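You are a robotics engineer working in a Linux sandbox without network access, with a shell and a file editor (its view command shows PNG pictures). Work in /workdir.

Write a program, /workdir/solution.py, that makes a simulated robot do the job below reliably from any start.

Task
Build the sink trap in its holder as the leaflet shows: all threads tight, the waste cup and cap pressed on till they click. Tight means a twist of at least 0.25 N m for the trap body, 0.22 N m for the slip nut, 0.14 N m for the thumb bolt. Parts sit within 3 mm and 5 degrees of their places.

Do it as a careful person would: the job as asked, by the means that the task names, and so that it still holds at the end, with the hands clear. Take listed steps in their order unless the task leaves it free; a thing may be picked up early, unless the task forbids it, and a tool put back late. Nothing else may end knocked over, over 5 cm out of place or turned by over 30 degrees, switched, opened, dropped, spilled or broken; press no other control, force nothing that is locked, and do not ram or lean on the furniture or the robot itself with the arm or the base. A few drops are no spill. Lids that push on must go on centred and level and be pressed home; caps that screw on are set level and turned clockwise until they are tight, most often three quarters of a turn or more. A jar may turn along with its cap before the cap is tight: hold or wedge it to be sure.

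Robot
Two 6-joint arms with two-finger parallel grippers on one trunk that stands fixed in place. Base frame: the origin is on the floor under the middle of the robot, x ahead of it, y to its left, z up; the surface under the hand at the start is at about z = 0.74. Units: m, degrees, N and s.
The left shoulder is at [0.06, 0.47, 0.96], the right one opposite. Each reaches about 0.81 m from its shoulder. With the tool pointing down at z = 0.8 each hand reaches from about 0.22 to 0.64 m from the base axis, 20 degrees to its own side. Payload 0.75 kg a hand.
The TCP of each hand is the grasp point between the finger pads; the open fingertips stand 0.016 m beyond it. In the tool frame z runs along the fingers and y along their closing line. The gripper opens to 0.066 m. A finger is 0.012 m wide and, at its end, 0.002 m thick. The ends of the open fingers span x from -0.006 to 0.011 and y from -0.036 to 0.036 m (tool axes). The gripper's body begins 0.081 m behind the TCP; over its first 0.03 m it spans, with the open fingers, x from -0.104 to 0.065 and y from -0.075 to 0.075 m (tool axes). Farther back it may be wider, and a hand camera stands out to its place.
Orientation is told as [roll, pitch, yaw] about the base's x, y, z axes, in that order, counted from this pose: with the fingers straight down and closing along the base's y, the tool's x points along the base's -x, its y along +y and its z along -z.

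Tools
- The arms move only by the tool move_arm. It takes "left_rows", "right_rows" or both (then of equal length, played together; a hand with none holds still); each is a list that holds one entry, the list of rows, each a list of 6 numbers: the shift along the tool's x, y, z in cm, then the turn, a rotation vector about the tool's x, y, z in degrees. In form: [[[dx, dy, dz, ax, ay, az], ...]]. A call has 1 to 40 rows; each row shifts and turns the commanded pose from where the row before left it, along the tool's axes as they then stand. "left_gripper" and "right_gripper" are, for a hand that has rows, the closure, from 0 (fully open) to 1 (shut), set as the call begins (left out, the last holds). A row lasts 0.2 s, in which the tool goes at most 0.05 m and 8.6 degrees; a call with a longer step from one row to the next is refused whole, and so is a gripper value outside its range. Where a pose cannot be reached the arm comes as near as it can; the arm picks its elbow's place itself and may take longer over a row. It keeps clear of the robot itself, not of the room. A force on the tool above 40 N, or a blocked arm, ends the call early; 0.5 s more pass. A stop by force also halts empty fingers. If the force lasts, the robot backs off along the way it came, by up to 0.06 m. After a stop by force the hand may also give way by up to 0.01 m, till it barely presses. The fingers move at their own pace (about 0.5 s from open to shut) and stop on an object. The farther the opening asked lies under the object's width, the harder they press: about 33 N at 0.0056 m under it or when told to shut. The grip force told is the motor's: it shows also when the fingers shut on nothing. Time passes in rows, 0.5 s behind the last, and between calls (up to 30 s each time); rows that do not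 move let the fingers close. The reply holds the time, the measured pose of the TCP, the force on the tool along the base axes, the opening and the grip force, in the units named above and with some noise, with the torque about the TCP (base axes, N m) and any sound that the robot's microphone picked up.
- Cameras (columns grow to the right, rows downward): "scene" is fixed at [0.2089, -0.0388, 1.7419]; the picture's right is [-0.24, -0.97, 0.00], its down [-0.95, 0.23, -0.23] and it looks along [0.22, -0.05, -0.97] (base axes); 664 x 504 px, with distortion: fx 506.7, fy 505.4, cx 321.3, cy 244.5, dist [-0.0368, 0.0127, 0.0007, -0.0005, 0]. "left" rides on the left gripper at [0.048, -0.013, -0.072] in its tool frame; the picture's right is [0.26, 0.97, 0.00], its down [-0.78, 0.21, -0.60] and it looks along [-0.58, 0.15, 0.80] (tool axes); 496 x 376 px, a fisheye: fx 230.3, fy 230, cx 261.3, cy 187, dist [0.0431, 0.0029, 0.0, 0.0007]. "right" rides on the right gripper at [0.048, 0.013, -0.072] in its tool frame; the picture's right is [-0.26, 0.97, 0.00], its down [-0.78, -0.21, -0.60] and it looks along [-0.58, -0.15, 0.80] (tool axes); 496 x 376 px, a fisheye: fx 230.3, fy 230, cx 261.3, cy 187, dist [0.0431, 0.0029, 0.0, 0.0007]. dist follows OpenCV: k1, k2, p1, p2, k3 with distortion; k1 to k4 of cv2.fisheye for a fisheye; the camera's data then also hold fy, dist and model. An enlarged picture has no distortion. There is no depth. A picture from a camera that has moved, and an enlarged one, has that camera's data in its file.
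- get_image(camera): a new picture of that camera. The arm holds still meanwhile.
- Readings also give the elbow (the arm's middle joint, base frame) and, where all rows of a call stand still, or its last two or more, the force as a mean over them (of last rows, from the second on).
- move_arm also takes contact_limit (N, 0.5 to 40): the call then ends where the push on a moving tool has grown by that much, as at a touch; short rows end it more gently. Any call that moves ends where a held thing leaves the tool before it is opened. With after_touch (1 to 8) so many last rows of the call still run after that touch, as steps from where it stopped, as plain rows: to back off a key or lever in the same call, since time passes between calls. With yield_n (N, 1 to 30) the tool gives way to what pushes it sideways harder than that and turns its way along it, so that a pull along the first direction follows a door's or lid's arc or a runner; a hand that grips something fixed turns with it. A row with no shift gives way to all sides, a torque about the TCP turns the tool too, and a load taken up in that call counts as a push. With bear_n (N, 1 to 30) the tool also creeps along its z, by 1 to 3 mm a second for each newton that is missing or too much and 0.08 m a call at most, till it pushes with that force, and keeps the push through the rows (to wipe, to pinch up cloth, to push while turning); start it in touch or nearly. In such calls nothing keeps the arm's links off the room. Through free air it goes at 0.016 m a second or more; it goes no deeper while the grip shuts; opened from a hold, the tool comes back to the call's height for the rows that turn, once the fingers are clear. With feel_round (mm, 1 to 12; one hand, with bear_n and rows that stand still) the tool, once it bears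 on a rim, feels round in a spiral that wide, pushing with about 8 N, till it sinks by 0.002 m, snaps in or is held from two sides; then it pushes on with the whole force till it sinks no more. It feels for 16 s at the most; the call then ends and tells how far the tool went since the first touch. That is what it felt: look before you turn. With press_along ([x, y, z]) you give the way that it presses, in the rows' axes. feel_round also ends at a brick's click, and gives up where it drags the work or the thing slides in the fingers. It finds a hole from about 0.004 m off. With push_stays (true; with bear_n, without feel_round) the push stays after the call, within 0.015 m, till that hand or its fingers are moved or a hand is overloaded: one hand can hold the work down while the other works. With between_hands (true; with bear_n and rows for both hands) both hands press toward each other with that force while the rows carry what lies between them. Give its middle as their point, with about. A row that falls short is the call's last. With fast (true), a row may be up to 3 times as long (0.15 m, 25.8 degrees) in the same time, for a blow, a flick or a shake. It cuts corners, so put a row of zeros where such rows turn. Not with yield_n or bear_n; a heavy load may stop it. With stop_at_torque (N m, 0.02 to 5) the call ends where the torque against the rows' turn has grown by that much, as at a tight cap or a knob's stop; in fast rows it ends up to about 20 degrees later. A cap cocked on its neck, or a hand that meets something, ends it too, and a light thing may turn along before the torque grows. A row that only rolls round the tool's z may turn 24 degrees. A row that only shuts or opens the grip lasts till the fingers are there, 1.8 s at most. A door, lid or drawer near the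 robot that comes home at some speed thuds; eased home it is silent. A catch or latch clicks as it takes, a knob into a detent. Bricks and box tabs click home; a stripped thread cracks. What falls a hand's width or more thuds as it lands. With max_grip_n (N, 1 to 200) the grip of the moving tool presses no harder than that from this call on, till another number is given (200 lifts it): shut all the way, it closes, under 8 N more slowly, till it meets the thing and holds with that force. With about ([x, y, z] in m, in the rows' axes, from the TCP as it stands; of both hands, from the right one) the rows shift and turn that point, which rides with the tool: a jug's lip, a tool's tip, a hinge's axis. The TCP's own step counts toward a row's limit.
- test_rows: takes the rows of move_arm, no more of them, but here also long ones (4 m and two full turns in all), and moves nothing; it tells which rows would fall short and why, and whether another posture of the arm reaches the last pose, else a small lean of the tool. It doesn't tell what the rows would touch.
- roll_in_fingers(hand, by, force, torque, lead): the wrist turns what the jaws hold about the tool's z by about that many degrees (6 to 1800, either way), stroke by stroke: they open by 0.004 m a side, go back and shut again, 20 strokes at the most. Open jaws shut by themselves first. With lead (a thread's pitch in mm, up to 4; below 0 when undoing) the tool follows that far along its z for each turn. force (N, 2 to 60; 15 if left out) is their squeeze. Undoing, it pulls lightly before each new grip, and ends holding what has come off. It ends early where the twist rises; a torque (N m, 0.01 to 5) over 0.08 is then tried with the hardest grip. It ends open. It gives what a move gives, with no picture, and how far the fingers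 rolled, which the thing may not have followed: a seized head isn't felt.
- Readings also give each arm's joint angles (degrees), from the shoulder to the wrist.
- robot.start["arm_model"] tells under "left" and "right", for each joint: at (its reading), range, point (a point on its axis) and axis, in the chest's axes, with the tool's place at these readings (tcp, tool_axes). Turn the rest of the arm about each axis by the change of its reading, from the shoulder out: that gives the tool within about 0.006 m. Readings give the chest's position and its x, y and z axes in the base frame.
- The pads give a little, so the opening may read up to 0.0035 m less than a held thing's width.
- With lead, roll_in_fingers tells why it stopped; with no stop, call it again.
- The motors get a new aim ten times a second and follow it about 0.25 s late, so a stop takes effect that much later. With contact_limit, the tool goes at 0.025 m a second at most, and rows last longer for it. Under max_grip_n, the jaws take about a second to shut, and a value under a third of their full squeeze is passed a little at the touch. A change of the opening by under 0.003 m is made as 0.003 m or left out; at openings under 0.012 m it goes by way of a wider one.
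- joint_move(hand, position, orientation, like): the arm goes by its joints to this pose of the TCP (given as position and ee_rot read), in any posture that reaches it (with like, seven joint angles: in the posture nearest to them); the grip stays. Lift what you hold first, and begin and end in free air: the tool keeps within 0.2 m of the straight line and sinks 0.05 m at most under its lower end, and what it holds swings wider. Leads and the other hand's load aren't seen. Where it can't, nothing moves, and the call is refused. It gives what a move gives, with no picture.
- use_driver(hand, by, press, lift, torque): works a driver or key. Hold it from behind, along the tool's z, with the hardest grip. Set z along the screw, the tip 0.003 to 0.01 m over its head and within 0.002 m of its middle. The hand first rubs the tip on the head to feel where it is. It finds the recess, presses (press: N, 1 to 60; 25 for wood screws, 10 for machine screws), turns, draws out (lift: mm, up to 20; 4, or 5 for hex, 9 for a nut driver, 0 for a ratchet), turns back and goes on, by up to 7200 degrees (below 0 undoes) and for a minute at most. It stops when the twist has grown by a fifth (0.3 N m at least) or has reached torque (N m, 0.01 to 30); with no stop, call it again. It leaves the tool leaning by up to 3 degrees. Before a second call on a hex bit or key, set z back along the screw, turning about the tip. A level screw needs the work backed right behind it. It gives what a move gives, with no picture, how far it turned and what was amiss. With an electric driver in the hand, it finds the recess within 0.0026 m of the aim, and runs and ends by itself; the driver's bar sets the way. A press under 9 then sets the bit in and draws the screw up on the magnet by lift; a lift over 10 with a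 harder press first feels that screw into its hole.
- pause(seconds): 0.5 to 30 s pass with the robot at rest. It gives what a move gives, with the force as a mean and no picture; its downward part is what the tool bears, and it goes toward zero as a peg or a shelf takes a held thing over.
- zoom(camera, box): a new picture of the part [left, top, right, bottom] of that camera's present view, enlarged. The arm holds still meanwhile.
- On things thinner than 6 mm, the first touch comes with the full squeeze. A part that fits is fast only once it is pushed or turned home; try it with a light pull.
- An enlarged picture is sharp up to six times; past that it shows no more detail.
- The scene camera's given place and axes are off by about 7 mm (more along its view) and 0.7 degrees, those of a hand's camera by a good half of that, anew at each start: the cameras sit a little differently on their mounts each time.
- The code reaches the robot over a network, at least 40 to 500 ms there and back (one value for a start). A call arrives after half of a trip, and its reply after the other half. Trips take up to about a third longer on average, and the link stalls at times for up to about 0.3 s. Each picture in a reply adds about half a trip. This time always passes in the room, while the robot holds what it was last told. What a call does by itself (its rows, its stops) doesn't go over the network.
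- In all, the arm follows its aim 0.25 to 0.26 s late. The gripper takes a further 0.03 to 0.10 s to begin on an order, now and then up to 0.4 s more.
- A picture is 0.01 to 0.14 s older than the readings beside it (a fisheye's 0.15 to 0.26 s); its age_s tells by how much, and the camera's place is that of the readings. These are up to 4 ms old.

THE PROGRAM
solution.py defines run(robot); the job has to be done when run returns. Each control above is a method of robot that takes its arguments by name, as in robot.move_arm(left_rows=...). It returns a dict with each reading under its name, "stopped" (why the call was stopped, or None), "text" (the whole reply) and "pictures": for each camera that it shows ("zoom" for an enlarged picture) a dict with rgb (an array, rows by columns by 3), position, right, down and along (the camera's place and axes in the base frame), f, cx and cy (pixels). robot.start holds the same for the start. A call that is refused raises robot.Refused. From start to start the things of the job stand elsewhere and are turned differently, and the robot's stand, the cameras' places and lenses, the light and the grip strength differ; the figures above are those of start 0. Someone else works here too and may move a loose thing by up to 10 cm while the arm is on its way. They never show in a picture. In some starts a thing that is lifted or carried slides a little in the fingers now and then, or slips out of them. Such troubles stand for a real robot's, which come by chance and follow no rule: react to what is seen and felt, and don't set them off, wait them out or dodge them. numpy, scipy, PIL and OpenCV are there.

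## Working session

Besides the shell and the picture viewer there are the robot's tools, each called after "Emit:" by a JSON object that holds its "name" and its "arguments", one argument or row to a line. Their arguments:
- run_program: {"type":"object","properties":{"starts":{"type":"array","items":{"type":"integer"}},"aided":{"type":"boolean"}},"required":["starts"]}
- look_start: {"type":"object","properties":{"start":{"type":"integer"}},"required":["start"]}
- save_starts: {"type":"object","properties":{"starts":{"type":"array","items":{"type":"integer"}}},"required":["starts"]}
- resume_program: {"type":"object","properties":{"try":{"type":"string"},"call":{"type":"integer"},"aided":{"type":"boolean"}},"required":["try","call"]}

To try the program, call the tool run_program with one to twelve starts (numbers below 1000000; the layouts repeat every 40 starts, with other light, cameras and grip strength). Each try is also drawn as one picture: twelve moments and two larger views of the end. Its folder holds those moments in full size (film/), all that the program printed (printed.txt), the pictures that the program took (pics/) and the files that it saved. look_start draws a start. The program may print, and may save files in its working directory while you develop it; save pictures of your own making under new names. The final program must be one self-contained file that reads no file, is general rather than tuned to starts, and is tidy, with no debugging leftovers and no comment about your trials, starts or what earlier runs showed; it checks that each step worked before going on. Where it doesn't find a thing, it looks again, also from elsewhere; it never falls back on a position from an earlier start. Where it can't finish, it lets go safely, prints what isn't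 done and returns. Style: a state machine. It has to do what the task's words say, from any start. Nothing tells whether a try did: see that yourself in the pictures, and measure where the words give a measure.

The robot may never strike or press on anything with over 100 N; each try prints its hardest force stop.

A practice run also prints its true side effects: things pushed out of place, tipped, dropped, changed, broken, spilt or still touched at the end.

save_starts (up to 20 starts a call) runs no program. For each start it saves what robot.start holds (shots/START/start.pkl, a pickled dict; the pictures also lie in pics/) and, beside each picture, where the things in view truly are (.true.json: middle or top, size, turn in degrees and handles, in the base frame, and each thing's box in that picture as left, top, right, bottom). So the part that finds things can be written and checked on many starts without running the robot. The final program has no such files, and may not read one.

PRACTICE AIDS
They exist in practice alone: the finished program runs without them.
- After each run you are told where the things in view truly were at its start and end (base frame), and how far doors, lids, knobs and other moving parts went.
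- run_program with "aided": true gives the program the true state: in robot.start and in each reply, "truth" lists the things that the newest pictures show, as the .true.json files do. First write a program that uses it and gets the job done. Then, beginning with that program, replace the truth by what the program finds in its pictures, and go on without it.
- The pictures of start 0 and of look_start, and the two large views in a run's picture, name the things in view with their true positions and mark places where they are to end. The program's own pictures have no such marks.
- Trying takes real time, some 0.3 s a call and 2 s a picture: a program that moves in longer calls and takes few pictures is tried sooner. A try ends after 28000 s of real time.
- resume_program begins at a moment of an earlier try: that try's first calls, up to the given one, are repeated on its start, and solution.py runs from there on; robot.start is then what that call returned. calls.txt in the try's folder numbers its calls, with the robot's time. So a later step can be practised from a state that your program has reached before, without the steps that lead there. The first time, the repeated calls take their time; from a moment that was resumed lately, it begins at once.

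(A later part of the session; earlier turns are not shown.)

```bash
cd /workdir && cat src/g_looking.py src/h_planning.py
```

```text
# ----------------------------------------------------------------------------- the hand's own view

def look(view, arm, other_arm, world, focus=None, doubt=()):
    """Finds the hand camera against the board and all on it, and fits the focus within its doubt.

    Gives the fit, which tells how well each thing showed.
    """
    world.straighten()
    slopes, camera_doubt = arm.camera_doubt()
    standing = [world.holder, *world.trap]
    loose = [thing for thing in world.loose.values() if thing is focus or view.shows(view.pixels(thing.pose[:3, 3]))]
    things = [world.board, *standing, *loose]
    blockers = [arm.gripper(), other_arm.gripper()] + ([arm.carried()] if arm.load else [])
    freedoms = [Freedom(things, view.eye, np.linalg.cholesky(camera_doubt)),
                Freedom.within(standing, world.holder.pose, (0, 0, 0.3), (0.5, 0.5, 0))]
    for swaying, play in ((world.trap, 0.7), (world.trap[3:], 0.2)):
        if swaying:
            freedoms.append(Freedom.within(swaying, swaying[0].pose, (0.4, 0.4, 2), (play, play, 0.3)))
    freedoms += [part_freedoms(thing, 3, 2.5)[0] for thing in loose if thing is not focus]
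    if focus:
        freedoms += part_freedoms(focus, *doubt)

    def fits():
        for scale in (1.0, 1.0, 1.6, 2.5):
            fit = Fit(view, things, blockers, freedoms)
            fit.hunt(0, scale=scale)
            if focus:
                fit.hunt(len(freedoms) - 2, rounds=5, spacing=8, scale=scale)
            yield fit.refine()

    fit = best_fit(fits(), GOOD_FIT, lambda one: (one.quality() + one.quality([focus] if focus else None)) / 2)
    if max(fit.quality(), fit.quality([thing for thing in things if thing is not focus])) < FAIR_FIT:
        if len(fit.owners) < 60 and not focus:
            return fit
        arm.lose_bearings()
        raise Setback(f"the {arm.side} hand's camera does not see what it should")
    root = freedoms[0].root
    camera = inverse(fit.motion(world.board)) @ view.pose
    arm.correct(camera, root @ fit.spread[:6, :6] @ root.T, slopes, camera_doubt)
    view.pose = arm.tool @ arm.mount
    found = [focus] if fit.quality([focus]) > FAIR_FIT else []
    for thing, pose in [(thing, fit.placed(thing, slice(1, None))) for thing in standing + found]:
        thing.pose = pose
    for thing in found:
        thing.pose = best_rival(view, thing, blockers + [other for other in standing + loose if other is not thing])
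    arm.has_bearings = True
    return fit


def best_rival(view, thing, blockers):
    """The thing's pose, or a rival of it that fits better than the best of so many would by chance."""
    guesses = [Thing(thing.name, thing.shape, pose) for pose in (thing.pose, *PARTS[thing.name].rivals(thing.pose))]
    fits = [Fit(view, [guess], blockers, part_freedoms(guess, 1, 0.7)).refine() for guess in guesses]
    best = np.argmax([fit.evidence() - (2.5 + 0.36 * len(fits)) * (k > 0) for k, fit in enumerate(fits)])
    return fits[best].placed(guesses[best]) if best else thing.pose


def fit_load(view, arm, world):
    """Finds how the part sits in the fingers, in which it may have slid or swung. Gives the fit's quality."""
    carried, blockers = arm.carried(), [arm.gripper(), *world.trap]
    spin = part_freedoms(carried, 0, 0)[1]

    def fits():
        for scale in (1, 2, 2, 4, 4):
            play = Freedom.within([carried], arm.tool @ shift(*PAD), (2, 4 * scale, 2), (1.5 * scale, 1, 1.5 * scale))
            fit = Fit(view, [carried], blockers, [play, spin])
            fit.hunt(0, rounds=4 + scale, spacing=7)
            yield fit.refine()

    def rating(fit):
        return fit.quality() - 0.005 * norm((fit.placed(carried) - carried.pose)[:3, 3]) / MM

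    fit = best_fit(fits(), SURE_FIT, rating)
    if fit.quality() > FAIR_FIT:
        arm.load.pose = inverse(arm.tool) @ fit.placed(carried)
    return fit.quality()


# ---------------------------------------------------------------------------------------- planning

STAND_OFF = 62 * MM
STEEPEST = 72 * DEG  # the most that a hand leans when it picks or places
LEEWAY = 3 * MM  # by which a part may sit deeper in the fingers than planned
STAGING_COST = 6.0  # of putting a part down to take it anew, in units of strain
SHARED_REACH = (0.38, 0.0)  # where both hands get at a thing most easily
OUTLET_TO_THE_FRONT = np.pi + 7.5 * DEG  # how the trap body starts on its thread to end as the leaflet shows


@dataclass
class Pick:
    """How to take a part, and where to put it down first if it cannot go straight into the trap."""
    arm: Arm
    grip: Grip
    pose: np.ndarray  # of the part, among those that look alike
    tool: np.ndarray
    rest: np.ndarray
    cost: float


@dataclass
class Sweep:
    """How a hand holds a part in the trap, and over which headings it can turn it clockwise."""
    arm: Arm
    pitch: float
    flip: float
    start: float
    span: float
    cost: float


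@cache
def grasps(part, grip):
    """The tool's poses in the part's frame, without those that differ only by the part's symmetry."""
    headings = circle(24)[:24 // part.sides] if part.sides else [0.0]
    return np.array([grip.tool(heading, pitch * DEG, flip)
                     for heading, pitch, flip in product(headings, grip.pitches, (0, np.pi))])


class Planner:
    """Chooses arms, grasps and paths by what they cost in strain and in closeness to other things."""

    def __init__(self, world, arms):
        self.world, self.arms = world, arms

    def crowding(self, centres, radii, near=(), others=(), margin=5 * MM):
        """The cost of coming close to things, infinite at a touch. Fingers may come near some of them."""
        ground = self.world.ground_level(centres.reshape(-1, 3)).reshape(centres.shape[:-1])
        close = np.minimum(centres[..., 2] - radii - ground, clearance(centres, radii, near))
        apart = clearance(centres, radii, [*self.world.obstacles(but=near), *others], 4 * margin + 20 * MM)
        room = (np.minimum(apart, close + 5 * MM) / (margin + 0.4 * radii)).min(-1)
        touch = (np.minimum(apart, close) < 0.3 * radii - 0.5 * MM).any(-1)
        return np.where(touch, np.inf, 6 * np.maximum(1 - room, 0) ** 2)

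    def costs(self, arm, tools, stand_offs, width, near=(), others=(), steepest=STEEPEST, margin=5 * MM):
        """The cost of bringing the tool to each pose from its stand-off; infinite where that cannot be."""
        pitch = np.pi - tilt_of(tools)
        costs, upright = np.full(pitch.shape, np.inf), pitch < steepest
        joints, before = arm.solve(tools[upright]), arm.solve(stand_offs[upright])
        effort = strain(joints) + strain(before) / 2 + ((pitch[upright] / steepest - 0.45) / 0.36) ** 2
        usable = (effort < 20) & (abs(joints - before).max(-1) < 60 * DEG)
        effort[usable] += self.crowding(*arm.balls(joints[usable], width), near, others, margin)
        usable &= effort < 20
        effort[usable] += self.crowding(*arm.balls(before[usable], width), (), others, margin + 12 * MM) / 2
        costs[upright] = np.where(usable, effort, np.inf)
        return costs

    # Taking parts and bringing them in

    def resting_costs(self, arm, part, pose, tools, width):
        """For tool poses that hold the part where it rests outside the trap."""
        near = [Thing(part.name, part.shape, pose), *self.world.trap]
        return self.costs(arm, tools, backed(tools, STAND_OFF), width, near)

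    def entering_costs(self, arm, part, held, width, leeway=0.0):
        """The part's spins on the trap's axis, and the cost of each with each way (columns) to hold it."""
        spins = circle(4) if part.sides == 4 else circle(24) + OUTLET_TO_THE_FRONT
        tools = (self.world.axis() @ shift(z=part.entry * MM + leeway) @ rz(spins))[:, None] @ held
        near = [*self.world.trap, Thing(part.name, part.shape, shift(z=-1))]
        costs = self.costs(arm, tools, raised(tools, (part.mouth + 30 - part.entry) * MM), width, near)
        costs += 1.5 * (tools[..., 2, 0] > 0)  # a camera on the high side sees little under the part
        if part.turns:
            costs = 0.6 * costs + 0.2 * (np.roll(costs, 1, 0) + np.roll(costs, 2, 0))
        if part.sides == 1:
            costs[1:] += 3 * STAGING_COST
        return spins, costs

    def rests(self, part):
        """Poses in which the part can be put down: for each way to turn it, a few level spots with room around."""
        world, rests = self.world, []
        spots = apply(world.board.pose, np.c_[grid(range(-8, 4), range(-18, 19)) * 0.02, np.zeros(444)])
        spots[:, 2] = world.ground_level(spots, fittings=False)
        others = [world.fittings(), *world.obstacles(but=[part])]
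        turns = list(rz(circle(4 if part.sides == 1 else 1))) if part.stands else []
        for roll in part.lying:
            turns += list(rz(circle(8)) @ ry(np.pi / 2) @ rz(roll * DEG))
        for turn in grounded(part, turns):
            skin = apply(turn, part.shape.skin[::7])
            footprint = spots[:, None] + skin + 10 * MM * unit(skin * (1, 1, 0))
            levels = world.ground_level(footprint.reshape(-1, 3)).reshape(len(spots), -1)
            room = clearance(spots[:, None] + skin, 0, others, 60 * MM).min(1)
            merit = room - 0.2 * norm(spots[:, :2] - SHARED_REACH)
            merit[(np.ptp(levels, axis=1) > MM) | (room < 15 * MM)] = -np.inf
            for _ in range(6):
                if np.isfinite(merit.max()):
                    rests.append(shift(*spots[merit.argmax()]) @ turn)
                    merit[norm(spots - spots[merit.argmax()]) < 0.1] = -np.inf
        return rests

    def put_down(self, arm, part, wanted):
        """Where the arm can let go of its load: in the wanted rest, else in any, else a little above one."""
        def cheapest(rest):
            poses = part.alike(rest)
            costs = self.resting_costs(arm, part, rest, poses @ inverse(arm.load.pose), arm.width + 16 * MM)
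            return costs.min(), poses[costs.argmin()]

        choices = [] if wanted is None else list(product([[wanted]], (0, LEEWAY)))
        for rests, height in choices + list(product([self.rests(part)], LEEWAY * np.array([0, 1, 3, 7]))):
            cost, pose = min([(np.inf, None)] + [cheapest(raised(rest, height)) for rest in rests], key=itemgetter(0))
            if np.isfinite(cost):
                return pose
        raise Setback("there is no place to put it down")

    def cost_of(self, part, pick, tool):
        """What a pick costs with the tool in this pose, now that the part has been seen from nearby."""
        pose = self.world.loose[part.name].pose
        cost = self.resting_costs(pick.arm, part, pose, tool[None], pick.grip.opening)[0]
        if pick.rest is None:
            cost += self.entering_costs(pick.arm, part, inverse(pose) @ tool[None], pick.grip.width * MM)[1].min()
        return cost

    def pick(self, part, restlessness=0.0, stagings=0):
        """The cheapest way to take a loose part and get it into the trap; restlessness varies the choice."""
        hands = list(product(self.arms, part.grips))
        ways = [(arm, grip, held) for arm, grip in hands for held in grasps(part, grip)]

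        def holding(pose):
            return np.hstack([self.resting_costs(arm, part, pose, part.alike(pose)[:, None] @ grasps(part, grip),
                                                 grip.opening) for arm, grip in hands])

        pose = self.world.loose[part.name].pose
        taking = holding(pose)
        taking += restlessness * RANDOM.random(taking.shape)
        ahead = np.hstack([self.entering_costs(arm, part, grasps(part, grip), grip.width * MM)[1].min(0)
                           for arm, grip in hands])
        detour, next_rests = STAGING_COST * (1 + stagings), [None] * len(ways)
        rests = self.rests(part) if (taking + ahead).min() > detour + 1 else []
        resting = np.array([holding(rest).min(0) for rest in rests])
        for _ in range(2 if rests else 0):
            staged = detour + resting + (resting + ahead).min(1)[:, None]
            for way in np.flatnonzero(staged.min(0) < ahead):
                ahead[way], next_rests[way] = staged[:, way].min(), rests[staged[:, way].argmin()]
        alike, way = np.unravel_index(np.argmin(taking + ahead), taking.shape)
        if not np.isfinite(taking[alike, way] + ahead[way]):
            raise Setback("no hand can take it from where it lies")
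        arm, grip, held = ways[way]
        turned = part.alike(pose)[alike]
        return Pick(arm, grip, spun_like(turned, pose), turned @ held, next_rests[way], taking[alike, way] + ahead[way])

    # Turning parts

    def sweep(self, arms, part, grip, others=()):
        """The best arm, pitch and range of headings for going round a part that is in the trap."""
        headings, sweeps = circle(72), []
        for arm, pitch, flip in product(arms, np.array(FROM_THE_TOP[:6]) * DEG, (0, np.pi)):
            tools = self.world.axis() @ shift(z=part.seat * MM) @ grip.tool(headings, pitch, flip)
            costs = self.costs(arm, tools, backed(tools, STAND_OFF), grip.opening, self.world.trap, others)
            for steps in range(6, 25, 2):
                windows = np.array([np.roll(costs, step) for step in range(steps + 1)])
                total = (windows.max(0) + windows.mean(0)) / 2 + 3 * 24 / steps + 1.5 * (flip > 0)
                sweeps.append(Sweep(arm, pitch, flip, headings[total.argmin()], steps * 5 * DEG, total.min()))
        return min(sweeps, key=lambda sweep: sweep.cost)

    def steadying(self, part):
        """For turning a part with one hand while the other holds the waste cup: sweep, helper, helper's grasp."""
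        cup = PARTS["waste cup"]
        held = cup.grips[1].tool(circle(36)[:, None], np.array([52, 60, 68, 80, 90]) * DEG).reshape(-1, 4, 4)
        held = shift(z=cup.seat * MM) @ np.vstack([held, held @ shift(*PAD) @ rz(np.pi) @ shift(*-PAD)])
        tools, plans = self.world.axis() @ held, []
        for arm, helper in permutations(self.arms):
            costs = self.costs(helper, tools, backed(tools, STAND_OFF), FULL_OPENING, self.world.trap,
                               steepest=150 * DEG)
            for k in np.argsort(costs)[:12:2]:
                if np.isfinite(costs[k]):
                    sweep = self.sweep([arm], part, part.grips[0], [helper.body(helper.solve(tools[k]))])
                    plans.append((costs[k] + sweep.cost, sweep, helper, held[k]))
        if not any(np.isfinite(plan[0]) for plan in plans):
            raise Setback("there is no room for both hands at the trap")
        return min(plans, key=itemgetter(0))[1:]

    # Getting about

    def viewpoint(self, point, distances, arms):
        """The arm and the tool pose from which a point is seen most easily."""
        aimed = shift(*point) @ hand_pose(circle(24)[:, None], np.array([8, 20, 32, 44]) * DEG)
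        tools = np.vstack([backed(aimed, distance).reshape(-1, 4, 4) for distance in distances])
        costs = np.array([self.costs(arm, tools, tools, FULL_OPENING, margin=40 * MM) for arm in arms])
        costs += 8 * norm(tools[:, :3, 3] - point)
        if not np.isfinite(costs.min()):
            raise Setback("no hand can get a look at the place")
        which, best = np.unravel_index(costs.argmin(), costs.shape)
        return arms[which], tools[best]

    def way_out(self, arm):
        """Where the hand goes to get clear of the work: back along its fingers or else up; with a load, up."""
        lowest = apply(arm.carried().pose, arm.load.shape.skin)[:, 2].min() if arm.load else arm.pad[2]
        lifted = raised(arm.tool, max(self.world.top_near(arm.pad) + 30 * MM - lowest, 10 * MM))
        ways = np.array([lifted] if arm.load else [backed(arm.tool, STAND_OFF), lifted, backed(arm.tool, 30 * MM)])
        others = [other.body() for other in self.arms if other is not arm]
        joints = arm.solve(ways)
        costs = np.minimum(strain(joints), 30) + np.where(np.isfinite(joints).all(1), 6 * np.arange(len(ways)), np.inf)
        costs += np.minimum(self.crowding(*arm.balls(np.nan_to_num(joints), arm.width), (), others), 60)
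        return ways[costs.argmin()]

    def route(self, arm, goal):
        """Joint postures that lead the arm and its load clear of everything to the goal."""
        if not np.isfinite(goal).all():
            raise Setback(f"the {arm.side} arm cannot reach so far")
        others = [other.body() for other in self.arms if other is not arm]
        ends = [arm.joints, goal]
        vias = [arm.solve(raised(arm.tool_at(end), height)) for end in ends for height in (0.05, 0.12, 0.22)]
        vias += [np.r_[end[0], np.array([-20, 100, 0, 70, 0]) * DEG] for end in ends]
        stops = ends + [via for via in vias if np.isfinite(strain(via))]

        def length(start, end):
            return norm((stops[end] - stops[start]) * (1, 1, 1, 0.4, 0.4, 0.4)) + 0.1

        @cache
        def risk(start, end):
            path = np.linspace(stops[start], stops[end], 2 + int(length(start, end) / (2.5 * DEG)))[1:]
            margin = (22 if arm.has_bearings else 45) * MM
            return self.crowding(*arm.balls(path, arm.width, loaded=True), (), others, margin).sum() / 4

        def total(measure, path):
            return sum(map(measure, path, path[1:]))

        paths = [(0, *between, 1) for count in range(4) for between in permutations(range(2, len(stops)), count)]
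        least, best = np.inf, None
        for path in sorted(paths, key=partial(total, length)):
            if total(length, path) < least and total(length, path) + total(risk, path) < least:
                least, best = total(length, path) + total(risk, path), path
        if best is None:
            raise Setback(f"the {arm.side} arm finds no free way")
        return [stops[stop] for stop in best[1:]]


def parking(arm, eye):
    """The arm's resting posture beside the board, and the one that hides least from the scene camera."""
    inward = -np.sign(SHOULDERS[arm.side][1])
    postures = [backward(arm.side, shift(0.40, -0.52 * inward, 1.02) @ hand_pose(0.0, 10 * DEG))]
    postures += [np.array([waist * inward, -25, 115, 0, 90, 0]) * DEG for waist in (0, -60, 80)]
    rays = unit(np.c_[grid(np.linspace(0.26, 0.66, 9), np.linspace(-0.48, 0.36, 18)), np.full(162, BOARD_TOP)] - eye)
    centres, radii = arm.balls(np.array(postures), FULL_OPENING)
    covered = (norm(np.cross((centres - eye)[:, :, None], rays)) < radii[:, None] + 10 * MM).any(1).sum(1)
    return postures[0], postures[np.argmin(covered + np.arange(len(postures)) * 1.5)]
```

```bash
cd /workdir && cat src/i_hands.py
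```

```text
# ------------------------------------------------------------------------------------------- hands

EMPTY_WIDTH = 0.8 * MM
HOVER = 30  # mm over the trap's mouth at which a part arrives
NUDGES = np.array([(0, 0), (0, 0), (1.6, 0), (-1.6, 0), (0, 1.2), (0, -1.2), (3.2, 0), (-3.2, 0)]) * MM
THREAD_PUSH = np.r_[0, 0, 0, -3 * UP]
TURN_STEP = 7 * DEG
PRESS_FORCES = (8, 14, 20, 24, 27)


@dataclass
class Progress:
    """What has happened so far to the part that is being put in."""
    setbacks: int = 0
    searches: int = 0
    replans: int = 0
    stagings: int = 0
    turned: float = 0.0
    tightenings: int = 0
    pokes: int = 0
    clicked: bool = False

    @property
    def fast(self):
        """Whether the part can no longer be lifted off the trap."""
        return self.clicked or self.turned > np.pi


class Hands:
    """The moves that the steps are made of."""

    def __init__(self, link, world):
        self.link, self.world = link, world
        self.arms = [Arm(link, side) for side in SHOULDERS]
        self.planner = Planner(world, self.arms)
        self.parkings = {arm.side: parking(arm, View.of(link.robot.start["pictures"]["scene"]).eye)
                         for arm in self.arms}

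    # Getting about and looking

    def other(self, arm):
        return self.arms[1 - self.arms.index(arm)]

    def go(self, arm, tool, **grip):
        arm.travel(self.planner.route(arm, arm.solve(tool)), **grip)

    def park(self, arm, out_of_sight=False):
        posture = self.parkings[arm.side][out_of_sight]
        if abs(arm.joints - posture).max() > 5 * DEG:
            arm.travel(self.planner.route(arm, posture))

    def look(self, arm, focus=None, doubt=()):
        return look(arm.picture(), arm, self.other(arm), self.world, focus, doubt)

    def look_at_trap(self, arm, focus=None, doubt=()):
        fit = self.look(arm, focus, doubt)
        if fit.quality([thing for thing in (self.world.holder, *self.world.trap) if thing is not focus]) < POOR_FIT:
            raise Setback("the trap is not where it was")
        return fit

    def face(self, point, distances, arms):
        """Brings one of the arms' cameras over a point, with the other arm out of the way. Gives that arm."""
        arm, tool = self.planner.viewpoint(point, distances, arms)
        self.park(self.other(arm))
        self.go(arm, tool, **({} if arm.load else {"opening": FULL_OPENING}))
        return arm

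    def take_bearings(self, arm, scatter):
        """A first look at the holder and the board, from a safe distance."""
        point = self.world.holder.pose[:3, 3] + np.r_[RANDOM.normal(0, scatter, 2), 0]
        self.face(point + UP * (self.world.top_near(point) - point[2]) / 2, (0.13, 0.17, 0.21), [arm])
        if not (arm.calibrated or arm.load):
            arm.calibrate()
        self.look_at_trap(arm)

    def release(self, arm, opening):
        arm.let_go(opening)
        arm.load = None
        arm.glide(self.planner.way_out(arm), free=False)

    def get_clear(self):
        """Opens the hands that carry nothing and draws them back from the work, the upper one first."""
        for arm in sorted(self.arms, key=lambda arm: -arm.pad[2]):
            if arm.load and arm.width > EMPTY_WIDTH:
                arm.glide(self.planner.way_out(arm), free=False)
            elif arm.load or arm.pad[2] < self.world.top_near(arm.pad) + 20 * MM:
                self.release(arm, min(arm.width + 16 * MM, FULL_OPENING))
        self.world.steadied = False

    def examine(self, arm, part):
        """Looks up to three times for the part in the trap; `arm` may be looking at it already.

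        Gives whether it sits right, and its pose, which is None if it is not there.
        """
        world, known, seen = self.world, self.world.in_trap(part), None
        level, yaw = (world.levels[part.name], yaw_of(known.pose)) if known else (part.seat * MM, 0.0)
        try:
            for attempt, doubt in enumerate(((2, 1, 2), (5, 2, 4), (10, 4, 8))):
                world.put_in_trap(part, level, yaw)
                thing = world.in_trap(part)
                if attempt or not arm:
                    point = part.middle(thing.pose)[:3, 3] + RANDOM.normal(0, 8 * MM, 3)
                    arm = self.face(point, (0.07, 0.1, 0.13), self.arms)
                fit = self.look_at_trap(arm, thing, doubt)
                if fit.quality([thing]) > (FAIR_FIT if known else GOOD_FIT):
                    seen = thing.pose
                    if part.sits_right(inverse(world.axis(but=thing)) @ seen, level):
                        known, yaw = thing, yaw_of(seen)
                        return True, seen
            return False, seen
        finally:
            world.take_from_trap(part)
            if known:
                world.put_in_trap(part, level, yaw)

    # Carrying

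    def check_load(self, arm, view, least_fit=FAIR_FIT):
        if arm.width < EMPTY_WIDTH:
            raise Setback("it has left the fingers")
        if fit_load(view, arm, self.world) < least_fit:
            raise Setback("it does not sit in the fingers as it should")

    def close_in(self, arm, tool):
        """Brings the open fingers round what they are to hold."""
        arm.settle(backed(tool, 12 * MM), 1.5 * MM, tries=3)
        arm.settle(tool, MM, tries=4, free=False)

    def lift(self, arm, thing, grip):
        """Shuts the fingers on a loose part and lifts it."""
        arm.squeeze(0, rows=5)
        width = arm.width
        if not grip.holds(width):
            self.release(arm, grip.opening)
            del self.world.loose[thing.name]
            raise Setback(f"the fingers closed to {width / MM:.0f} mm on it")
        arm.load = Thing(thing.name, thing.shape, inverse(arm.tool) @ self.world.loose.pop(thing.name).pose)
        arm.glide(self.planner.way_out(arm))
        self.check_load(arm, arm.picture())

    def put_down(self, arm, part, rest):
        self.go(arm, raised(rest, 35 * MM) @ inverse(arm.load.pose))
        for height in (12 * MM, -0.5 * MM):
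            view = arm.picture()
            with suppress(Setback):
                look(view, arm, self.other(arm), self.world)
            self.check_load(arm, view, least_fit=0)
            arm.settle(raised(rest, height) @ inverse(arm.load.pose), 1.2 * MM, tries=3, free=height > 0)
        self.world.note_loose(part, self.world.rested(part, arm.carried().pose, 15))
        self.release(arm, min(arm.width + 16 * MM, FULL_OPENING))

    def align(self, arm, goal, tolerance):
        """Moves and looks in turn till the load is seen to be at its goal, which each look renews."""
        for _ in range(3):
            arm.settle(goal(), tolerance, tries=3)
            self.check_load(arm, self.look_at_trap(arm).view)
            if arm.miss(goal()) < 2 * tolerance:
                break
        arm.settle(goal(), tolerance, tries=4)

    def sinks_to(self, arm, tool):
        """Lowers the load, and tells whether it got there."""
        for _ in range(3):
            arm.glide(tool, step=4 * MM, free=False)
            if arm.pad[2] - apply(tool, PAD)[2] < 2.7 * MM:
                return True
        return False

    def enter(self, arm, part, spin):
        """Brings the load over the trap and lowers it as far as it goes without force.

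        Where it catches, it is tried again with a nudge along or across the hand's heading.
        """
        def tool(level, nudge=(0, 0)):
            pose = self.world.axis() @ shift(z=level * MM) @ rz(spin) @ inverse(arm.load.pose)
            return shift(*(nudge[0] * np.cross(pose[:3, 1], UP) + nudge[1] * pose[:3, 1])) @ pose

        self.go(arm, tool(part.mouth + HOVER))
        self.align(arm, partial(tool, part.mouth + HOVER), 4 * MM)
        for nudge in NUDGES:
            self.align(arm, partial(tool, part.mouth + 12), 1.5 * MM)
            self.align(arm, partial(tool, part.mouth + 4, nudge), 0.7 * MM)
            levels = np.arange(part.mouth - 5, part.entry + 1.5, -12)
            if all(self.sinks_to(arm, tool(level, nudge)) for level in levels):
                self.sinks_to(arm, tool(part.entry, nudge))
                return
        raise Setback("it does not go in")

    # Pressing and screwing

    def press(self, arm, part, progress):
        """Pushes down harder and harder till the part clicks or the fingers slide."""
        height = arm.pad[2]
        for force in PRESS_FORCES:
            arm.push_down(force)
            progress.clicked = any("snap" in sound or "click" in sound for sound in self.link.sounds)
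            if progress.clicked:
                self.world.put_in_trap(part, part.seat * MM, 0.0)
            if progress.clicked or height - arm.pad[2] > 9 * MM:
                break

    def reach_in(self, arm, tool, opening):
        """Brings the fingers to a pose on the trap, which each look renews."""
        self.go(arm, backed(tool(), STAND_OFF), opening=opening)
        self.look_at_trap(arm)
        arm.glide(backed(tool(), 28 * MM))
        self.look_at_trap(arm)
        self.close_in(arm, tool())

    def poke(self, part, progress):
        """Presses a part that sits loosely in the trap home with the fingertips."""
        def tool():
            return self.world.axis() @ shift(z=part.entry * MM + 4 * MM) @ held

        ways = [(arm, held) for arm in self.arms for held in grasps(part, part.poke)]
        costs = [self.planner.entering_costs(arm, part, held[None], part.poke.width * MM) for arm, held in ways]
        best = np.argmin([cost.min() for _, cost in costs])
        (arm, held), (spins, cost) = ways[best], costs[best]
        held = rz(spins[cost.argmin()]) @ held
        self.park(self.other(arm))
        self.reach_in(arm, tool, part.poke.width * MM)
        arm.glide(raised(tool(), -6 * MM), free=False)
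        self.press(arm, part, progress)
        progress.pokes += 1
        arm.send([arm.aim_for(arm.joints)] * 3)
        arm.glide(raised(tool(), 8 * MM), free=False)
        self.release(arm, FULL_OPENING)
        return arm

    def centre(self, part):
        """Shuts the fingers gently round a ring that hangs askew, from three sides, so that it drops into place."""
        def tool(turn=0.0):
            held = part.poke.tool(sweep.start - turn, sweep.pitch, sweep.flip)
            return self.world.axis() @ shift(z=part.seat * MM) @ held

        sweep = self.planner.sweep(self.arms, part, part.poke)
        arm = sweep.arm
        self.park(self.other(arm))
        self.reach_in(arm, tool, FULL_OPENING)
        for turn in np.linspace(0, min(sweep.span, np.pi / 2), 3):
            arm.settle(tool(turn), 1.2 * MM, tries=3, free=False)
            arm.squeeze(0, force=8, rows=6)
            arm.let_go(FULL_OPENING)
        self.release(arm, FULL_OPENING)
        return arm

    def start_thread(self, arm, part, progress):
        """Gives the part that the fingers hold on its thread a first turn."""
        axis, turns = self.world.axis(), np.arange(6) * TURN_STEP
        arm.push_down(3)
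        path = arm.solve(axis @ rz(-turns) @ inverse(axis) @ arm.tool)
        reach = np.cumprod(np.isfinite(strain(path[1:]))).sum()
        arm.follow(path[:reach + 1], wrench=THREAD_PUSH)
        self.run_down(part, progress, turns[reach])

    def steady(self, arm, held):
        """Takes hold of the waste cup, so that it cannot turn."""
        self.reach_in(arm, lambda: self.world.axis() @ held, FULL_OPENING)
        arm.squeeze(0, rows=5)
        self.world.steadied = True
        if not PARTS["waste cup"].grips[1].holds(arm.width):
            raise Setback("the helping hand has no hold on the waste cup")

    def run_down(self, part, progress, turn):
        """Notes that a part went farther down its thread."""
        progress.turned += turn
        share = min(progress.turned / (part.turns * 2 * np.pi), 1)
        yaw = yaw_of(self.world.in_trap(part).pose) - turn
        self.world.put_in_trap(part, (part.entry + (part.seat - part.entry) * share) * MM, yaw)

    def tighten(self, part, sweep, progress):
        """Turns a part clockwise, stroke by stroke, and tells whether its twist has grown well beyond tight.

        The joints' friction shows in the twist, so a first stroke with open fingers learns it at each heading.
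        While the thread runs free the grip is so light that it would slip; near the end the hand turns by steps.
        """
        arm, grip = sweep.arm, part.grips[0]
        turns = np.linspace(0, sweep.span, int(sweep.span / TURN_STEP) + 2)
        every, end, twists = list(range(1, len(turns))), part.turns * 2 * np.pi, []

        def tool(turn=0.0):
            level = self.world.axis() @ shift(z=self.world.levels[part.name])
            return level @ grip.tool(sweep.start - turn, sweep.pitch, sweep.flip)

        def stroke(stops, height=0.0):
            """Turns the hand from stop to stop, and yields each with the twist felt there."""
            path = arm.solve(raised(tool(turns), height))
            for last, stop in zip((0, *stops), stops):
                arm.follow(path[last + 1:stop + 1], wrench=THREAD_PUSH)
                yield stop, arm.twist_felt

        self.reach_in(arm, lambda: raised(tool(), 5 * MM), grip.opening)
        friction, stop = dict(stroke(every, 5 * MM)), every[-1]
        for count in range(int((max(end - progress.turned, end / 2) + 4 * np.pi) / sweep.span)):
            arm.follow(arm.solve(raised(tool(turns[stop - 1::-1]), 2 * MM)))
            if count % 2 == 0:
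                self.look_at_trap(arm, self.world.in_trap(part), (0.2, 0.4, 1.0))
            arm.settle(tool(), 1.2 * MM, tries=3, free=False)
            stepping = progress.turned + sweep.span > end or sum(twists[-1:]) > 0.6 * part.tight
            arm.squeeze(0, 200 if stepping else 3 * part.tight / grip.width / MM, rows=5)
            if not grip.holds(arm.width):
                raise Setback(f"the fingers closed to {arm.width / MM:.0f} mm on it")
            for stop, twist in stroke(every if stepping else every[-1:]):
                twists.append(twist - friction[stop])
                if is_tight(twists, part.tight):
                    break
            arm.let_go(grip.opening)
            self.run_down(part, progress, turns[stop])
            if is_tight(twists, part.tight):
                break
        self.release(arm, grip.opening)
        return is_tight(twists, part.tight)


def is_tight(twists, tight):
    """Whether the twist has gone well beyond tight, or has stayed high while the hardest grip slips.

    It is read with the hand at rest, when it has eased from its peak.
    """
    bars = {1: max(tight + 0.12, 0.3), 3: tight + 0.07, 8: tight + 0.02, 36: 0.7 * tight}
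    return any(len(twists) >= count and np.mean(twists[-count:]) > least for count, least in bars.items())
```

```bash
cd /workdir && cat src/j_job.py src/z_dev.py
```

```text
# --------------------------------------------------------------------------------------------- job

MOST_SETBACKS = 9  # for one part


class Job:
    """The state machine. Each state is a method that returns the next one, or None at the end."""

    def __init__(self, robot):
        self.link, self.world = Link(robot), World()
        self.hands = Hands(self.link, self.world)
        self.planner = self.hands.planner
        self.todo, self.progress = list(STEPS), Progress()
        self.board_found = False
        self.pick = None
        self.arm = None  # the one that last worked at the trap and still looks at it

    @property
    def part(self):
        return self.todo[0]

    def run(self, state):
        while state:
            try:
                state = state()
            except (Setback, ValueError, cv2.error) as setback:
                print(f"{self.part.name if self.todo else 'at the end'}: {setback}")
                self.progress.setbacks += 1
                state = self.recover if self.progress.setbacks <= MOST_SETBACKS and self.todo else self.give_up

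    def prepare(self):
        """Takes both arms off the board, and finds how their cameras sit."""
        for arm in self.hands.arms:
            arm.jump(self.hands.parkings[arm.side][0])
            arm.calibrate()
        return self.survey

    def survey(self):
        """Finds the board, the holder, the leaflet and the loose parts with the scene camera."""
        world, area, first = self.world, self.search_area(), self.world.scene_mending is None
        for arm in self.hands.arms:
            if first:
                arm.travel([self.hands.parkings[arm.side][1]])
            else:
                self.hands.park(arm, out_of_sight=True)
        if not self.board_found:
            size = View.of(self.link.robot.start["pictures"]["scene"]).size
            world.board.pose = blue_board(self.link.zoom("scene", (0, 0, *size)))
        corners = np.array([(x, y, z) for z, x, y in product((0, 0.08), area[:, 0], area[::-1, 1])])
        view, self.board_found = stitched_view(self.link, apply(world.board.pose, corners)), False
        locate_board(view, world)
        self.board_found = True
        if first:
            world.holder.pose = world.board.pose
            locate_leaflet(view, world)
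        locate_holder(view, world)
        for name, thing in list(world.loose.items()):
            if fit_loose(view, world, PARTS[name], thing.pose, [world.holder, *world.trap])[1] < FAIR_FIT + 0.1:
                del world.loose[name]
        find_parts(view, world, self.unplaced(), area)
        world.sort_rings()
        return self.plan

    def search_area(self):
        return WORK_AREA + np.array([(-0.02, -0.08), (0.02, 0.08)]) * min(self.progress.searches, 2)

    def unplaced(self):
        elsewhere = [thing.name for thing in (*self.world.trap, *(arm.load for arm in self.hands.arms if arm.load))]
        return [part for part in self.todo if part.name not in elsewhere]

    def spot(self, arm, point, reach):
        """Looks for the part round a point with a hand's camera, and tells whether it is there."""
        near = np.clip(apply(inverse(self.world.board.pose), point)[:2] + [(-reach,), (reach,)], *self.search_area())
        find_parts(arm.picture(), self.world, [self.part], near, [arm.gripper()])
        return self.part.name in self.world.loose

    def search(self):
        """Looks for the part with the hands' cameras, all over the table."""
        area = self.search_area()
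        self.progress.searches += 1
        for y, x in product(np.linspace(*area[:, 1], 9)[1::2], np.linspace(*area[:, 0], 5)[1::2]):
            point = apply(self.world.board.pose, np.r_[RANDOM.normal((x, y), 15 * MM), 0])
            with suppress(Setback):
                if self.spot(self.hands.face(point, (0.14, 0.2, 0.26), self.hands.arms), point, 0.16):
                    return self.plan
        raise Setback("it is nowhere to be seen")

    def plan(self):
        """Decides how to go on with the part."""
        for arm in self.hands.arms:
            if not arm.has_bearings:
                self.hands.take_bearings(arm, 10 * MM * self.progress.setbacks)
        if self.pick and self.pick.arm.load:
            well_held = fit_load(self.pick.arm.picture(), self.pick.arm, self.world) > FAIR_FIT
            return self.insert if well_held and self.progress.setbacks % 2 and self.pick.rest is None else self.stage
        if self.part.name not in self.world.loose:
            return self.inspect
        self.pick = self.planner.pick(self.part, 1.5 * self.progress.setbacks, self.progress.stagings)
        return self.take

    def take(self):
        """Homes in on the part, grips it and lifts it. If it lies otherwise than it seemed, plans anew."""
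        part, pick, arm = self.part, self.pick, self.pick.arm
        thing, held = self.world.loose[part.name], inverse(pick.pose) @ pick.tool
        thing.pose, self.arm = pick.pose, None
        planned_cost = self.planner.cost_of(part, pick, pick.tool)
        self.hands.park(self.hands.other(arm))
        self.hands.go(arm, backed(pick.tool, STAND_OFF), opening=pick.grip.opening)
        for doubt, distance in (((8, 3), 28 * MM), ((3, 1.5), None)):
            if self.hands.look(arm, thing, doubt).quality([thing]) < FAIR_FIT:
                return self.look_around
            tool = spun_like(thing.pose, pick.pose) @ held
            cost = self.planner.cost_of(part, pick, tool)
            if (cost > planned_cost + 2 or norm((tool - pick.tool)[:3, 3]) > 15 * MM) and self.progress.replans < 3:
                self.progress.replans += 1
                arm.glide(backed(pick.tool, STAND_OFF))
                return self.plan
            if not np.isfinite(cost):
                raise Setback("the hand cannot get at it")
            if distance:
                arm.glide(backed(tool, distance))
        self.hands.close_in(arm, tool)
        self.hands.lift(arm, thing, pick.grip)
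        self.progress.replans = 0
        return self.insert if pick.rest is None else self.stage

    def look_around(self):
        """The part is not where it was. The scene camera gets the first try to find it, the hand's the next."""
        arm, point = self.pick.arm, self.world.loose.pop(self.part.name).pose[:3, 3]
        arm.glide(backed(self.pick.tool, STAND_OFF))
        self.progress.replans += 1
        if self.progress.setbacks and self.progress.replans < 6 and self.spot(arm, point, 0.08):
            return self.plan
        raise Setback("it is not where it was")

    def stage(self):
        """Puts the part down where it can be taken in a better way."""
        arm = self.pick.arm
        self.hands.park(self.hands.other(arm))
        self.hands.put_down(arm, self.part, self.planner.put_down(arm, self.part, self.pick.rest))
        self.progress.stagings += 1
        if self.progress.stagings > 3:
            raise Setback("it has been put down too often")
        return self.plan

    def insert(self):
        """Brings the part into the trap; a thread gets its first turn and a push fit its push."""
        part, arm = self.part, self.pick.arm
        spins, costs = self.planner.entering_costs(arm, part, inverse(arm.load.pose)[None], arm.width, LEEWAY)
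        if not np.isfinite(costs.min()):
            return self.stage
        self.hands.park(self.hands.other(arm))
        self.link.sounds.clear()
        self.hands.enter(arm, part, spins[costs.argmin()])
        level = part.seat if part.joining in ("set", "drop") else part.entry
        self.world.put_in_trap(part, level * MM, yaw_of(arm.carried().pose))
        arm.load, self.progress.turned = None, 0.0
        if part.joining == "screw":
            self.hands.start_thread(arm, part, self.progress)
        elif part.joining == "press":
            self.hands.press(arm, part, self.progress)
        self.hands.release(arm, self.pick.grip.opening)
        self.arm = arm
        return self.inspect

    def inspect(self):
        """Looks how the part sits in the trap, and decides what is left to do with it."""
        part, world, progress = self.part, self.world, self.progress
        was_put_in, arm, self.arm = world.in_trap(part), self.arm, None
        sits_right, pose = self.hands.examine(arm, part)
        if pose is None and not was_put_in:
            return self.search
        hangs = part.joining == "drop" and pose is not None and not sits_right
        if hangs and progress.pokes < 2 and norm(apply(inverse(world.axis()), pose[:3, 3])[:2]) < 5 * MM:
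            return self.centre
        if not (sits_right or progress.fast):
            world.take_from_trap(part)
            if pose is not None:
                world.note_loose(part, pose)
        if not (sits_right or (progress.fast and progress.setbacks > 1)):
            raise Setback("it is not seen to sit right")
        home = sits_right and pose[2, 3] - BOARD_TOP < (part.entry + part.seat) / 2 * MM
        if part.joining == "screw" and progress.tightenings < (1 if home else 2):
            return self.screw
        if part.joining == "press" and not (progress.clicked or (home and progress.pokes > 1)):
            return self.press
        return self.tick_off

    def screw(self):
        part, hands = self.part, self.hands
        if part.steadied:
            sweep, helper, held = self.planner.steadying(part)
            hands.park(sweep.arm)
            hands.steady(helper, held)
        else:
            sweep = self.planner.sweep(hands.arms, part, part.grips[0])
            hands.park(hands.other(sweep.arm))
        tight = hands.tighten(part, sweep, self.progress)
        self.progress.tightenings += tight
        if part.steadied:
            hands.release(helper, FULL_OPENING)
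            self.world.steadied = False
        if not tight:
            raise Setback("it does not get tight")
        self.arm = sweep.arm
        return self.inspect

    def press(self):
        self.arm = self.hands.poke(self.part, self.progress)
        if not self.progress.clicked:
            raise Setback("it does not click")
        return self.inspect

    def centre(self):
        self.world.put_in_trap(self.part, self.part.seat * MM, 0.0)
        self.progress.pokes += 1
        self.arm = self.hands.centre(self.part)
        return self.inspect

    def tick_off(self):
        """Notes that the part is in its place, and turns to the next one."""
        part, self.progress = self.todo.pop(0), Progress()
        self.world.put_in_trap(part, part.seat * MM, yaw_of(self.world.in_trap(part).pose))
        print(f"{part.name}: done")
        if not self.todo:
            return self.finish
        return self.plan if self.part.name in self.world.loose else self.survey

    def recover(self):
        """Brings the hands into free air and begins again with a look at everything."""
        self.arm = None
        self.hands.get_clear()
        return self.survey

    def finish(self):
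        for arm in self.hands.arms:
            self.hands.park(arm)
        print("The sink trap is built.")

    def give_up(self):
        """Puts down what a hand holds, gets clear and says what is left."""
        for action in (self.hands.get_clear, self.unload, *(partial(self.hands.park, arm) for arm in self.hands.arms)):
            with suppress(Setback, ValueError):
                action()
        print("Not done:", ", ".join(part.name for part in self.todo) or "taking the arms back")

    def unload(self):
        if self.pick and self.pick.arm.load:
            self.stage()


def run(robot):
    job = Job(robot)
    job.run(job.prepare)
# ---- development logging (not part of the final program)
import pickle, time, os, io, sys, traceback
np.set_printoptions(precision=1, suppress=True, linewidth=220, sign=' ')
cv2.setNumThreads(1)
DEV = dict(calls=0, pics=0, looks=0, job=None, truth={})
_print = print
def log(*a):
    with open('out.txt', 'a') as f: f.write(' '.join(str(x) for x in a) + '\n')
def print(*a): log('##', *a); 'done' in str(a) or _print(*a)
class _P(pickle.Pickler):
    def persistent_id(s, o):
        if isinstance(o, Link): return ('link', '')
        if isinstance(o, Part): return ('part', o.name)
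        if isinstance(o, (Shape, type)):
            for k, v in globals().items():
                if v is o: return ('g', k)
def dump(o, f):
    with open(f, 'wb') as h: _P(h).dump(o)
def undump(f, link=None):
    class U(pickle.Unpickler):
        def persistent_load(s, p): return link if p[0] == 'link' else PARTS[p[1]] if p[0] == 'part' else globals()[p[1]]
    return U(open(f, 'rb')).load()
def wrap_(cls, name):
    def deco(fn):
        old = getattr(cls, name) if cls else globals()[name]
        new = lambda *a, **k: fn(old, *a, **k)
        new.__name__ = name
        setattr(cls, name, new) if cls else globals().__setitem__(name, new)
    return deco
def clock(): return round(DEV['job'].link.readings['clock'], 1)
@wrap_(Link, 'call')
def _(old, s, control, **k):
    DEV['calls'] += 1; n = len(s.sounds); r = old(s, control, **k)
    for t in r.get('truth') or []: DEV['truth'].setdefault(t['name'], [])
    for name in {t['name'] for t in r.get('truth') or []}: DEV['truth'][name] = [t for t in r['truth'] if t['name'] == name]
    if s.sounds[n:]: log('   SOUND', DEV['calls'], s.sounds[n:])
    if r.get('stopped') or 'out of reach' in r['text']: log('   STOP', DEV['calls'], control, [l for l in r['text'].split('\n') if not l.startswith(('clock', 'left_', 'right_', 'chest'))])
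    return r
def truth_err(w, thing):
    T = DEV['truth']; n = 'sealing ring' if 'ring' in thing.name else thing.name
    if n not in T or 'holder0' not in DEV: return ''
    m = apply(inverse(w.board.pose), apply(thing.pose, np.array([.0147 * (n == 'trap body'), 0, PARTS[thing.name].height / 2]))) + DEV['holder0']
    t = min(T[n], key=lambda t: norm(m - t['centre']))
    return f"err{(m - t['centre']) * 1e3} tilt {tilt_of(thing.pose) / DEG:.0f}/{t.get('tilt')}"
@wrap_(None, 'look')
def _(old, view, arm, other, world, focus=None, doubt=()):
    DEV['looks'] = n = DEV['pics']; t0 = time.process_time(); T0 = arm.tool; f0 = focus.pose if focus else None
    dump((arm, other, world, focus, doubt, {k: v for k, v in arm.link.readings.items() if k not in ('pictures', 'truth')}), f'L/{n:03d}.pkl')
    try: fit = old(view, arm, other, world, focus, doubt)
    except Setback: log(f'  look{n} FAILED'); sketch(n, DEV['view'], arm, other, world); raise
    d = twist_between(T0, arm.tool); st = [t for t in (world.holder, *world.trap) if t is not focus]
    log(f'  look{n} {arm.side[0]} q{fit.quality():.2f} st{fit.quality(st):.2f} d{norm(d[:3]) / DEG:.1f}° {d[3:] * 1e3}', f'focus{fit.quality([focus]):.2f} {(focus.pose - f0)[:3, 3] * 1e3} {norm(twist_between(f0, focus.pose)[:3]) / DEG:.0f}° {truth_err(world, focus)}' if focus else 'top ' + truth_err(world, world.trap[-1]) if world.trap else '', f'{time.process_time() - t0:.1f}s')
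    sketch(n, fit.view, arm, other, world); return fit
@wrap_(Arm, 'picture')
def _(old, s):
    v = DEV['view'] = old(s); DEV['pics'] += 1; cv2.imwrite(f"L/{DEV['pics']:03d}_0.png", v.rgb[..., ::-1]); dump((v.focal, v.centre), f"L/{DEV['pics']:03d}_0.cam"); return v
def sketch(n, view, arm, other, world):
    im = view.rgb.copy(); things = [world.board, world.holder, *world.trap, *world.loose.values()] + ([arm.carried()] if arm.load else [])
    P, _, o = outline(view, things, [arm.gripper(), other.gripper()], 5)
    for u, i in zip(view.pixels(P), o): cv2.circle(im, tuple(int(round(x * 16)) for x in u), 12, [(0, 255, 0), (255, 0, 255), (255, 255, 0)][i % 3], -1, cv2.LINE_AA, 4)
    cv2.imwrite(f'L/d{n}.jpg', im[..., ::-1])
@wrap_(None, 'fit_load')
def _(old, view, arm, world):
    dump((arm, DEV['job'].hands.other(arm), world, None, (), {k: v for k, v in arm.link.readings.items() if k not in ('pictures', 'truth')}), f"L/{DEV['pics']:03d}l.pkl")
    p = arm.load.pose; q = old(view, arm, world); d = twist_between(p @ shift(z=0), arm.load.pose)
    log(f'   load{DEV["pics"]} q{q:.2f} w{arm.width * 1e3:.1f} {d[:3] / DEG} {d[3:] * 1e3} {truth_err(world, arm.carried())}'); sketch(f"{DEV['pics']}l", view, arm, DEV['job'].hands.other(arm), world); return q
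@wrap_(Arm, 'glide')
def _(old, s, goal, *a, **k):
    old(s, goal, *a, **k); log(f'    glide#{DEV["calls"]} z{(s.pad[2] - BOARD_TOP) * 1e3:.1f} {(s.pad - apply(goal, PAD)) * 1e3} {norm(twist_between(s.tool, goal)[:3]) / DEG:.1f}° F{np.array(s.reading("ft_force"))}')
@wrap_(Arm, 'travel')
def _(old, s, stops, **k):
    old(s, stops, **k); log(f'    travel#{DEV["calls"]} {s.side[0]} {len(stops)} to{np.degrees(stops[-1]).round()} off{np.degrees(s.joints - stops[-1])}')
@wrap_(Arm, 'squeeze')
def _(old, s, *a, **k):
    old(s, *a, **k); log(f'    squeeze#{DEV["calls"]} w{s.width * 1e3:.1f} gf{s.reading("grip_force")}')
@wrap_(Arm, 'push_down')
def _(old, s, force, **k):
    old(s, force, **k); log(f'    push#{DEV["calls"]} {force} pad{(s.pad - DEV["job"].world.axis()[:3, 3]) * 1e3} F{np.array(s.reading("ft_force"))} w{s.width * 1e3:.1f}')
@wrap_(Hands, 'run_down')
def _(old, s, part, progress, turn):
    old(s, part, progress, turn); t = DEV['truth'].get(part.name, [{}])[0]
    log(f'   stroke#{DEV["calls"]} t{clock()} turned {progress.turned / DEG:.0f} Mz', ' '.join(DEV.pop('mz', [])), 'truth', t.get('yaw'), t.get('centre', [0] * 3)[2])
@wrap_(Arm, 'follow')
def _(old, s, path, free=True, wrench=None, **k):
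    old(s, path, free, wrench, **k)
    if wrench is not None: DEV.setdefault('mz', []).append(f'{s.twist_felt * 100:.0f}' + (f"@{DEV['truth'].get(DEV['job'].part.name, [{}])[0].get('yaw', 0):.0f}" if DEV['job'].part.name == 'thumb bolt' and DEV['job'].progress.turned > 28 else ''))
@wrap_(Planner, 'pick')
def _(old, s, part, *a):
    k = old(s, part, *a); h = inverse(k.pose) @ k.tool
    log(f'  pick {k.arm.side} {(np.pi - tilt_of(h)) / DEG:.0f}{"f" * int(h[2, 0] > 0)} cost {k.cost:.1f} at {k.pose[:3, 3] * 1e3} tilt {tilt_of(k.pose) / DEG:.0f}', '' if k.rest is None else f'rest {k.rest[:3, 3] * 1e3} {tilt_of(k.rest) / DEG:.0f}'); return k
@wrap_(Hands, 'tighten')
def _(old, s, part, sw, progress):
    log(f'  sweep {sw.arm.side} {sw.pitch / DEG:.0f} {sw.flip / DEG:.0f} start {sw.start / DEG:.0f} span {sw.span / DEG:.0f} cost {sw.cost:.1f}'); return old(s, part, sw, progress)
@wrap_(Part, 'sits_right')
def _(old, s, pose, level):
    r = old(s, pose, level); log(f'  sits {r} {pose[:3, 3] * 1e3} level {level * 1e3:.1f} tilt {tilt_of(pose) / DEG:.1f}'); return r
@wrap_(None, 'stitched_view')
def _(old, *a):
    v = old(*a); dump((v.rgb, v.focal, v.centre, v.pose), f'L/scene{DEV["calls"]}.pkl'); return v
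def state_(name):
    @wrap_(Job, name)
    def _(old, s):
        if name in ('plan', 'screw', 'insert', 'recover', 'inspect'): dump((s, DEV['calls'], DEV['looks'], DEV['pics'], DEV.get('holder0'), name), f'L/job{DEV["calls"]}.pkl')
        if (len(STEPS) - len(s.todo) >= STOP_AFTER) or time.time() - DEV['t0'] > 60 * MINUTES: log('DEV STOP'); return None
        log(f'{name} [{s.part.name if s.todo else ""}] call {DEV["calls"]} t{clock()} real {time.time() - DEV["t0"]:.0f} cpu {time.process_time():.0f}')
        try: r = old(s)
        except Setback: raise
        except Exception: log(traceback.format_exc()); raise
        if name == 'survey':
            for p in s.todo: log('   ', p.name, truth_err(s.world, s.world.loose[p.name]) if p.name in s.world.loose else 'MISSING')
        return r
for n in 'prepare survey search plan take look_around stage insert inspect screw press centre tick_off recover finish give_up'.split(): state_(n)
def run(robot):
    os.makedirs('L', exist_ok=True); DEV['t0'] = time.time()
    if RESUME:
        link = Link(robot); job, DEV['calls'], DEV['looks'], DEV['pics'], h0, name = undump(RESUME, link); DEV['job'] = job
        if h0 is not None: DEV['holder0'] = h0
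        return job.run(getattr(job, name))
    for t in robot.start.get('truth') or []:
        DEV['truth'].setdefault(t['name'], []).append(t)
        if t['name'] == 'trap holder': DEV['holder0'] = np.array([t['centre'][0], t['centre'][1], BOARD_TOP])
    job = DEV['job'] = Job(robot); job.run(job.prepare)
    log('END', clock(), 'real', round(time.time() - DEV['t0']))
```

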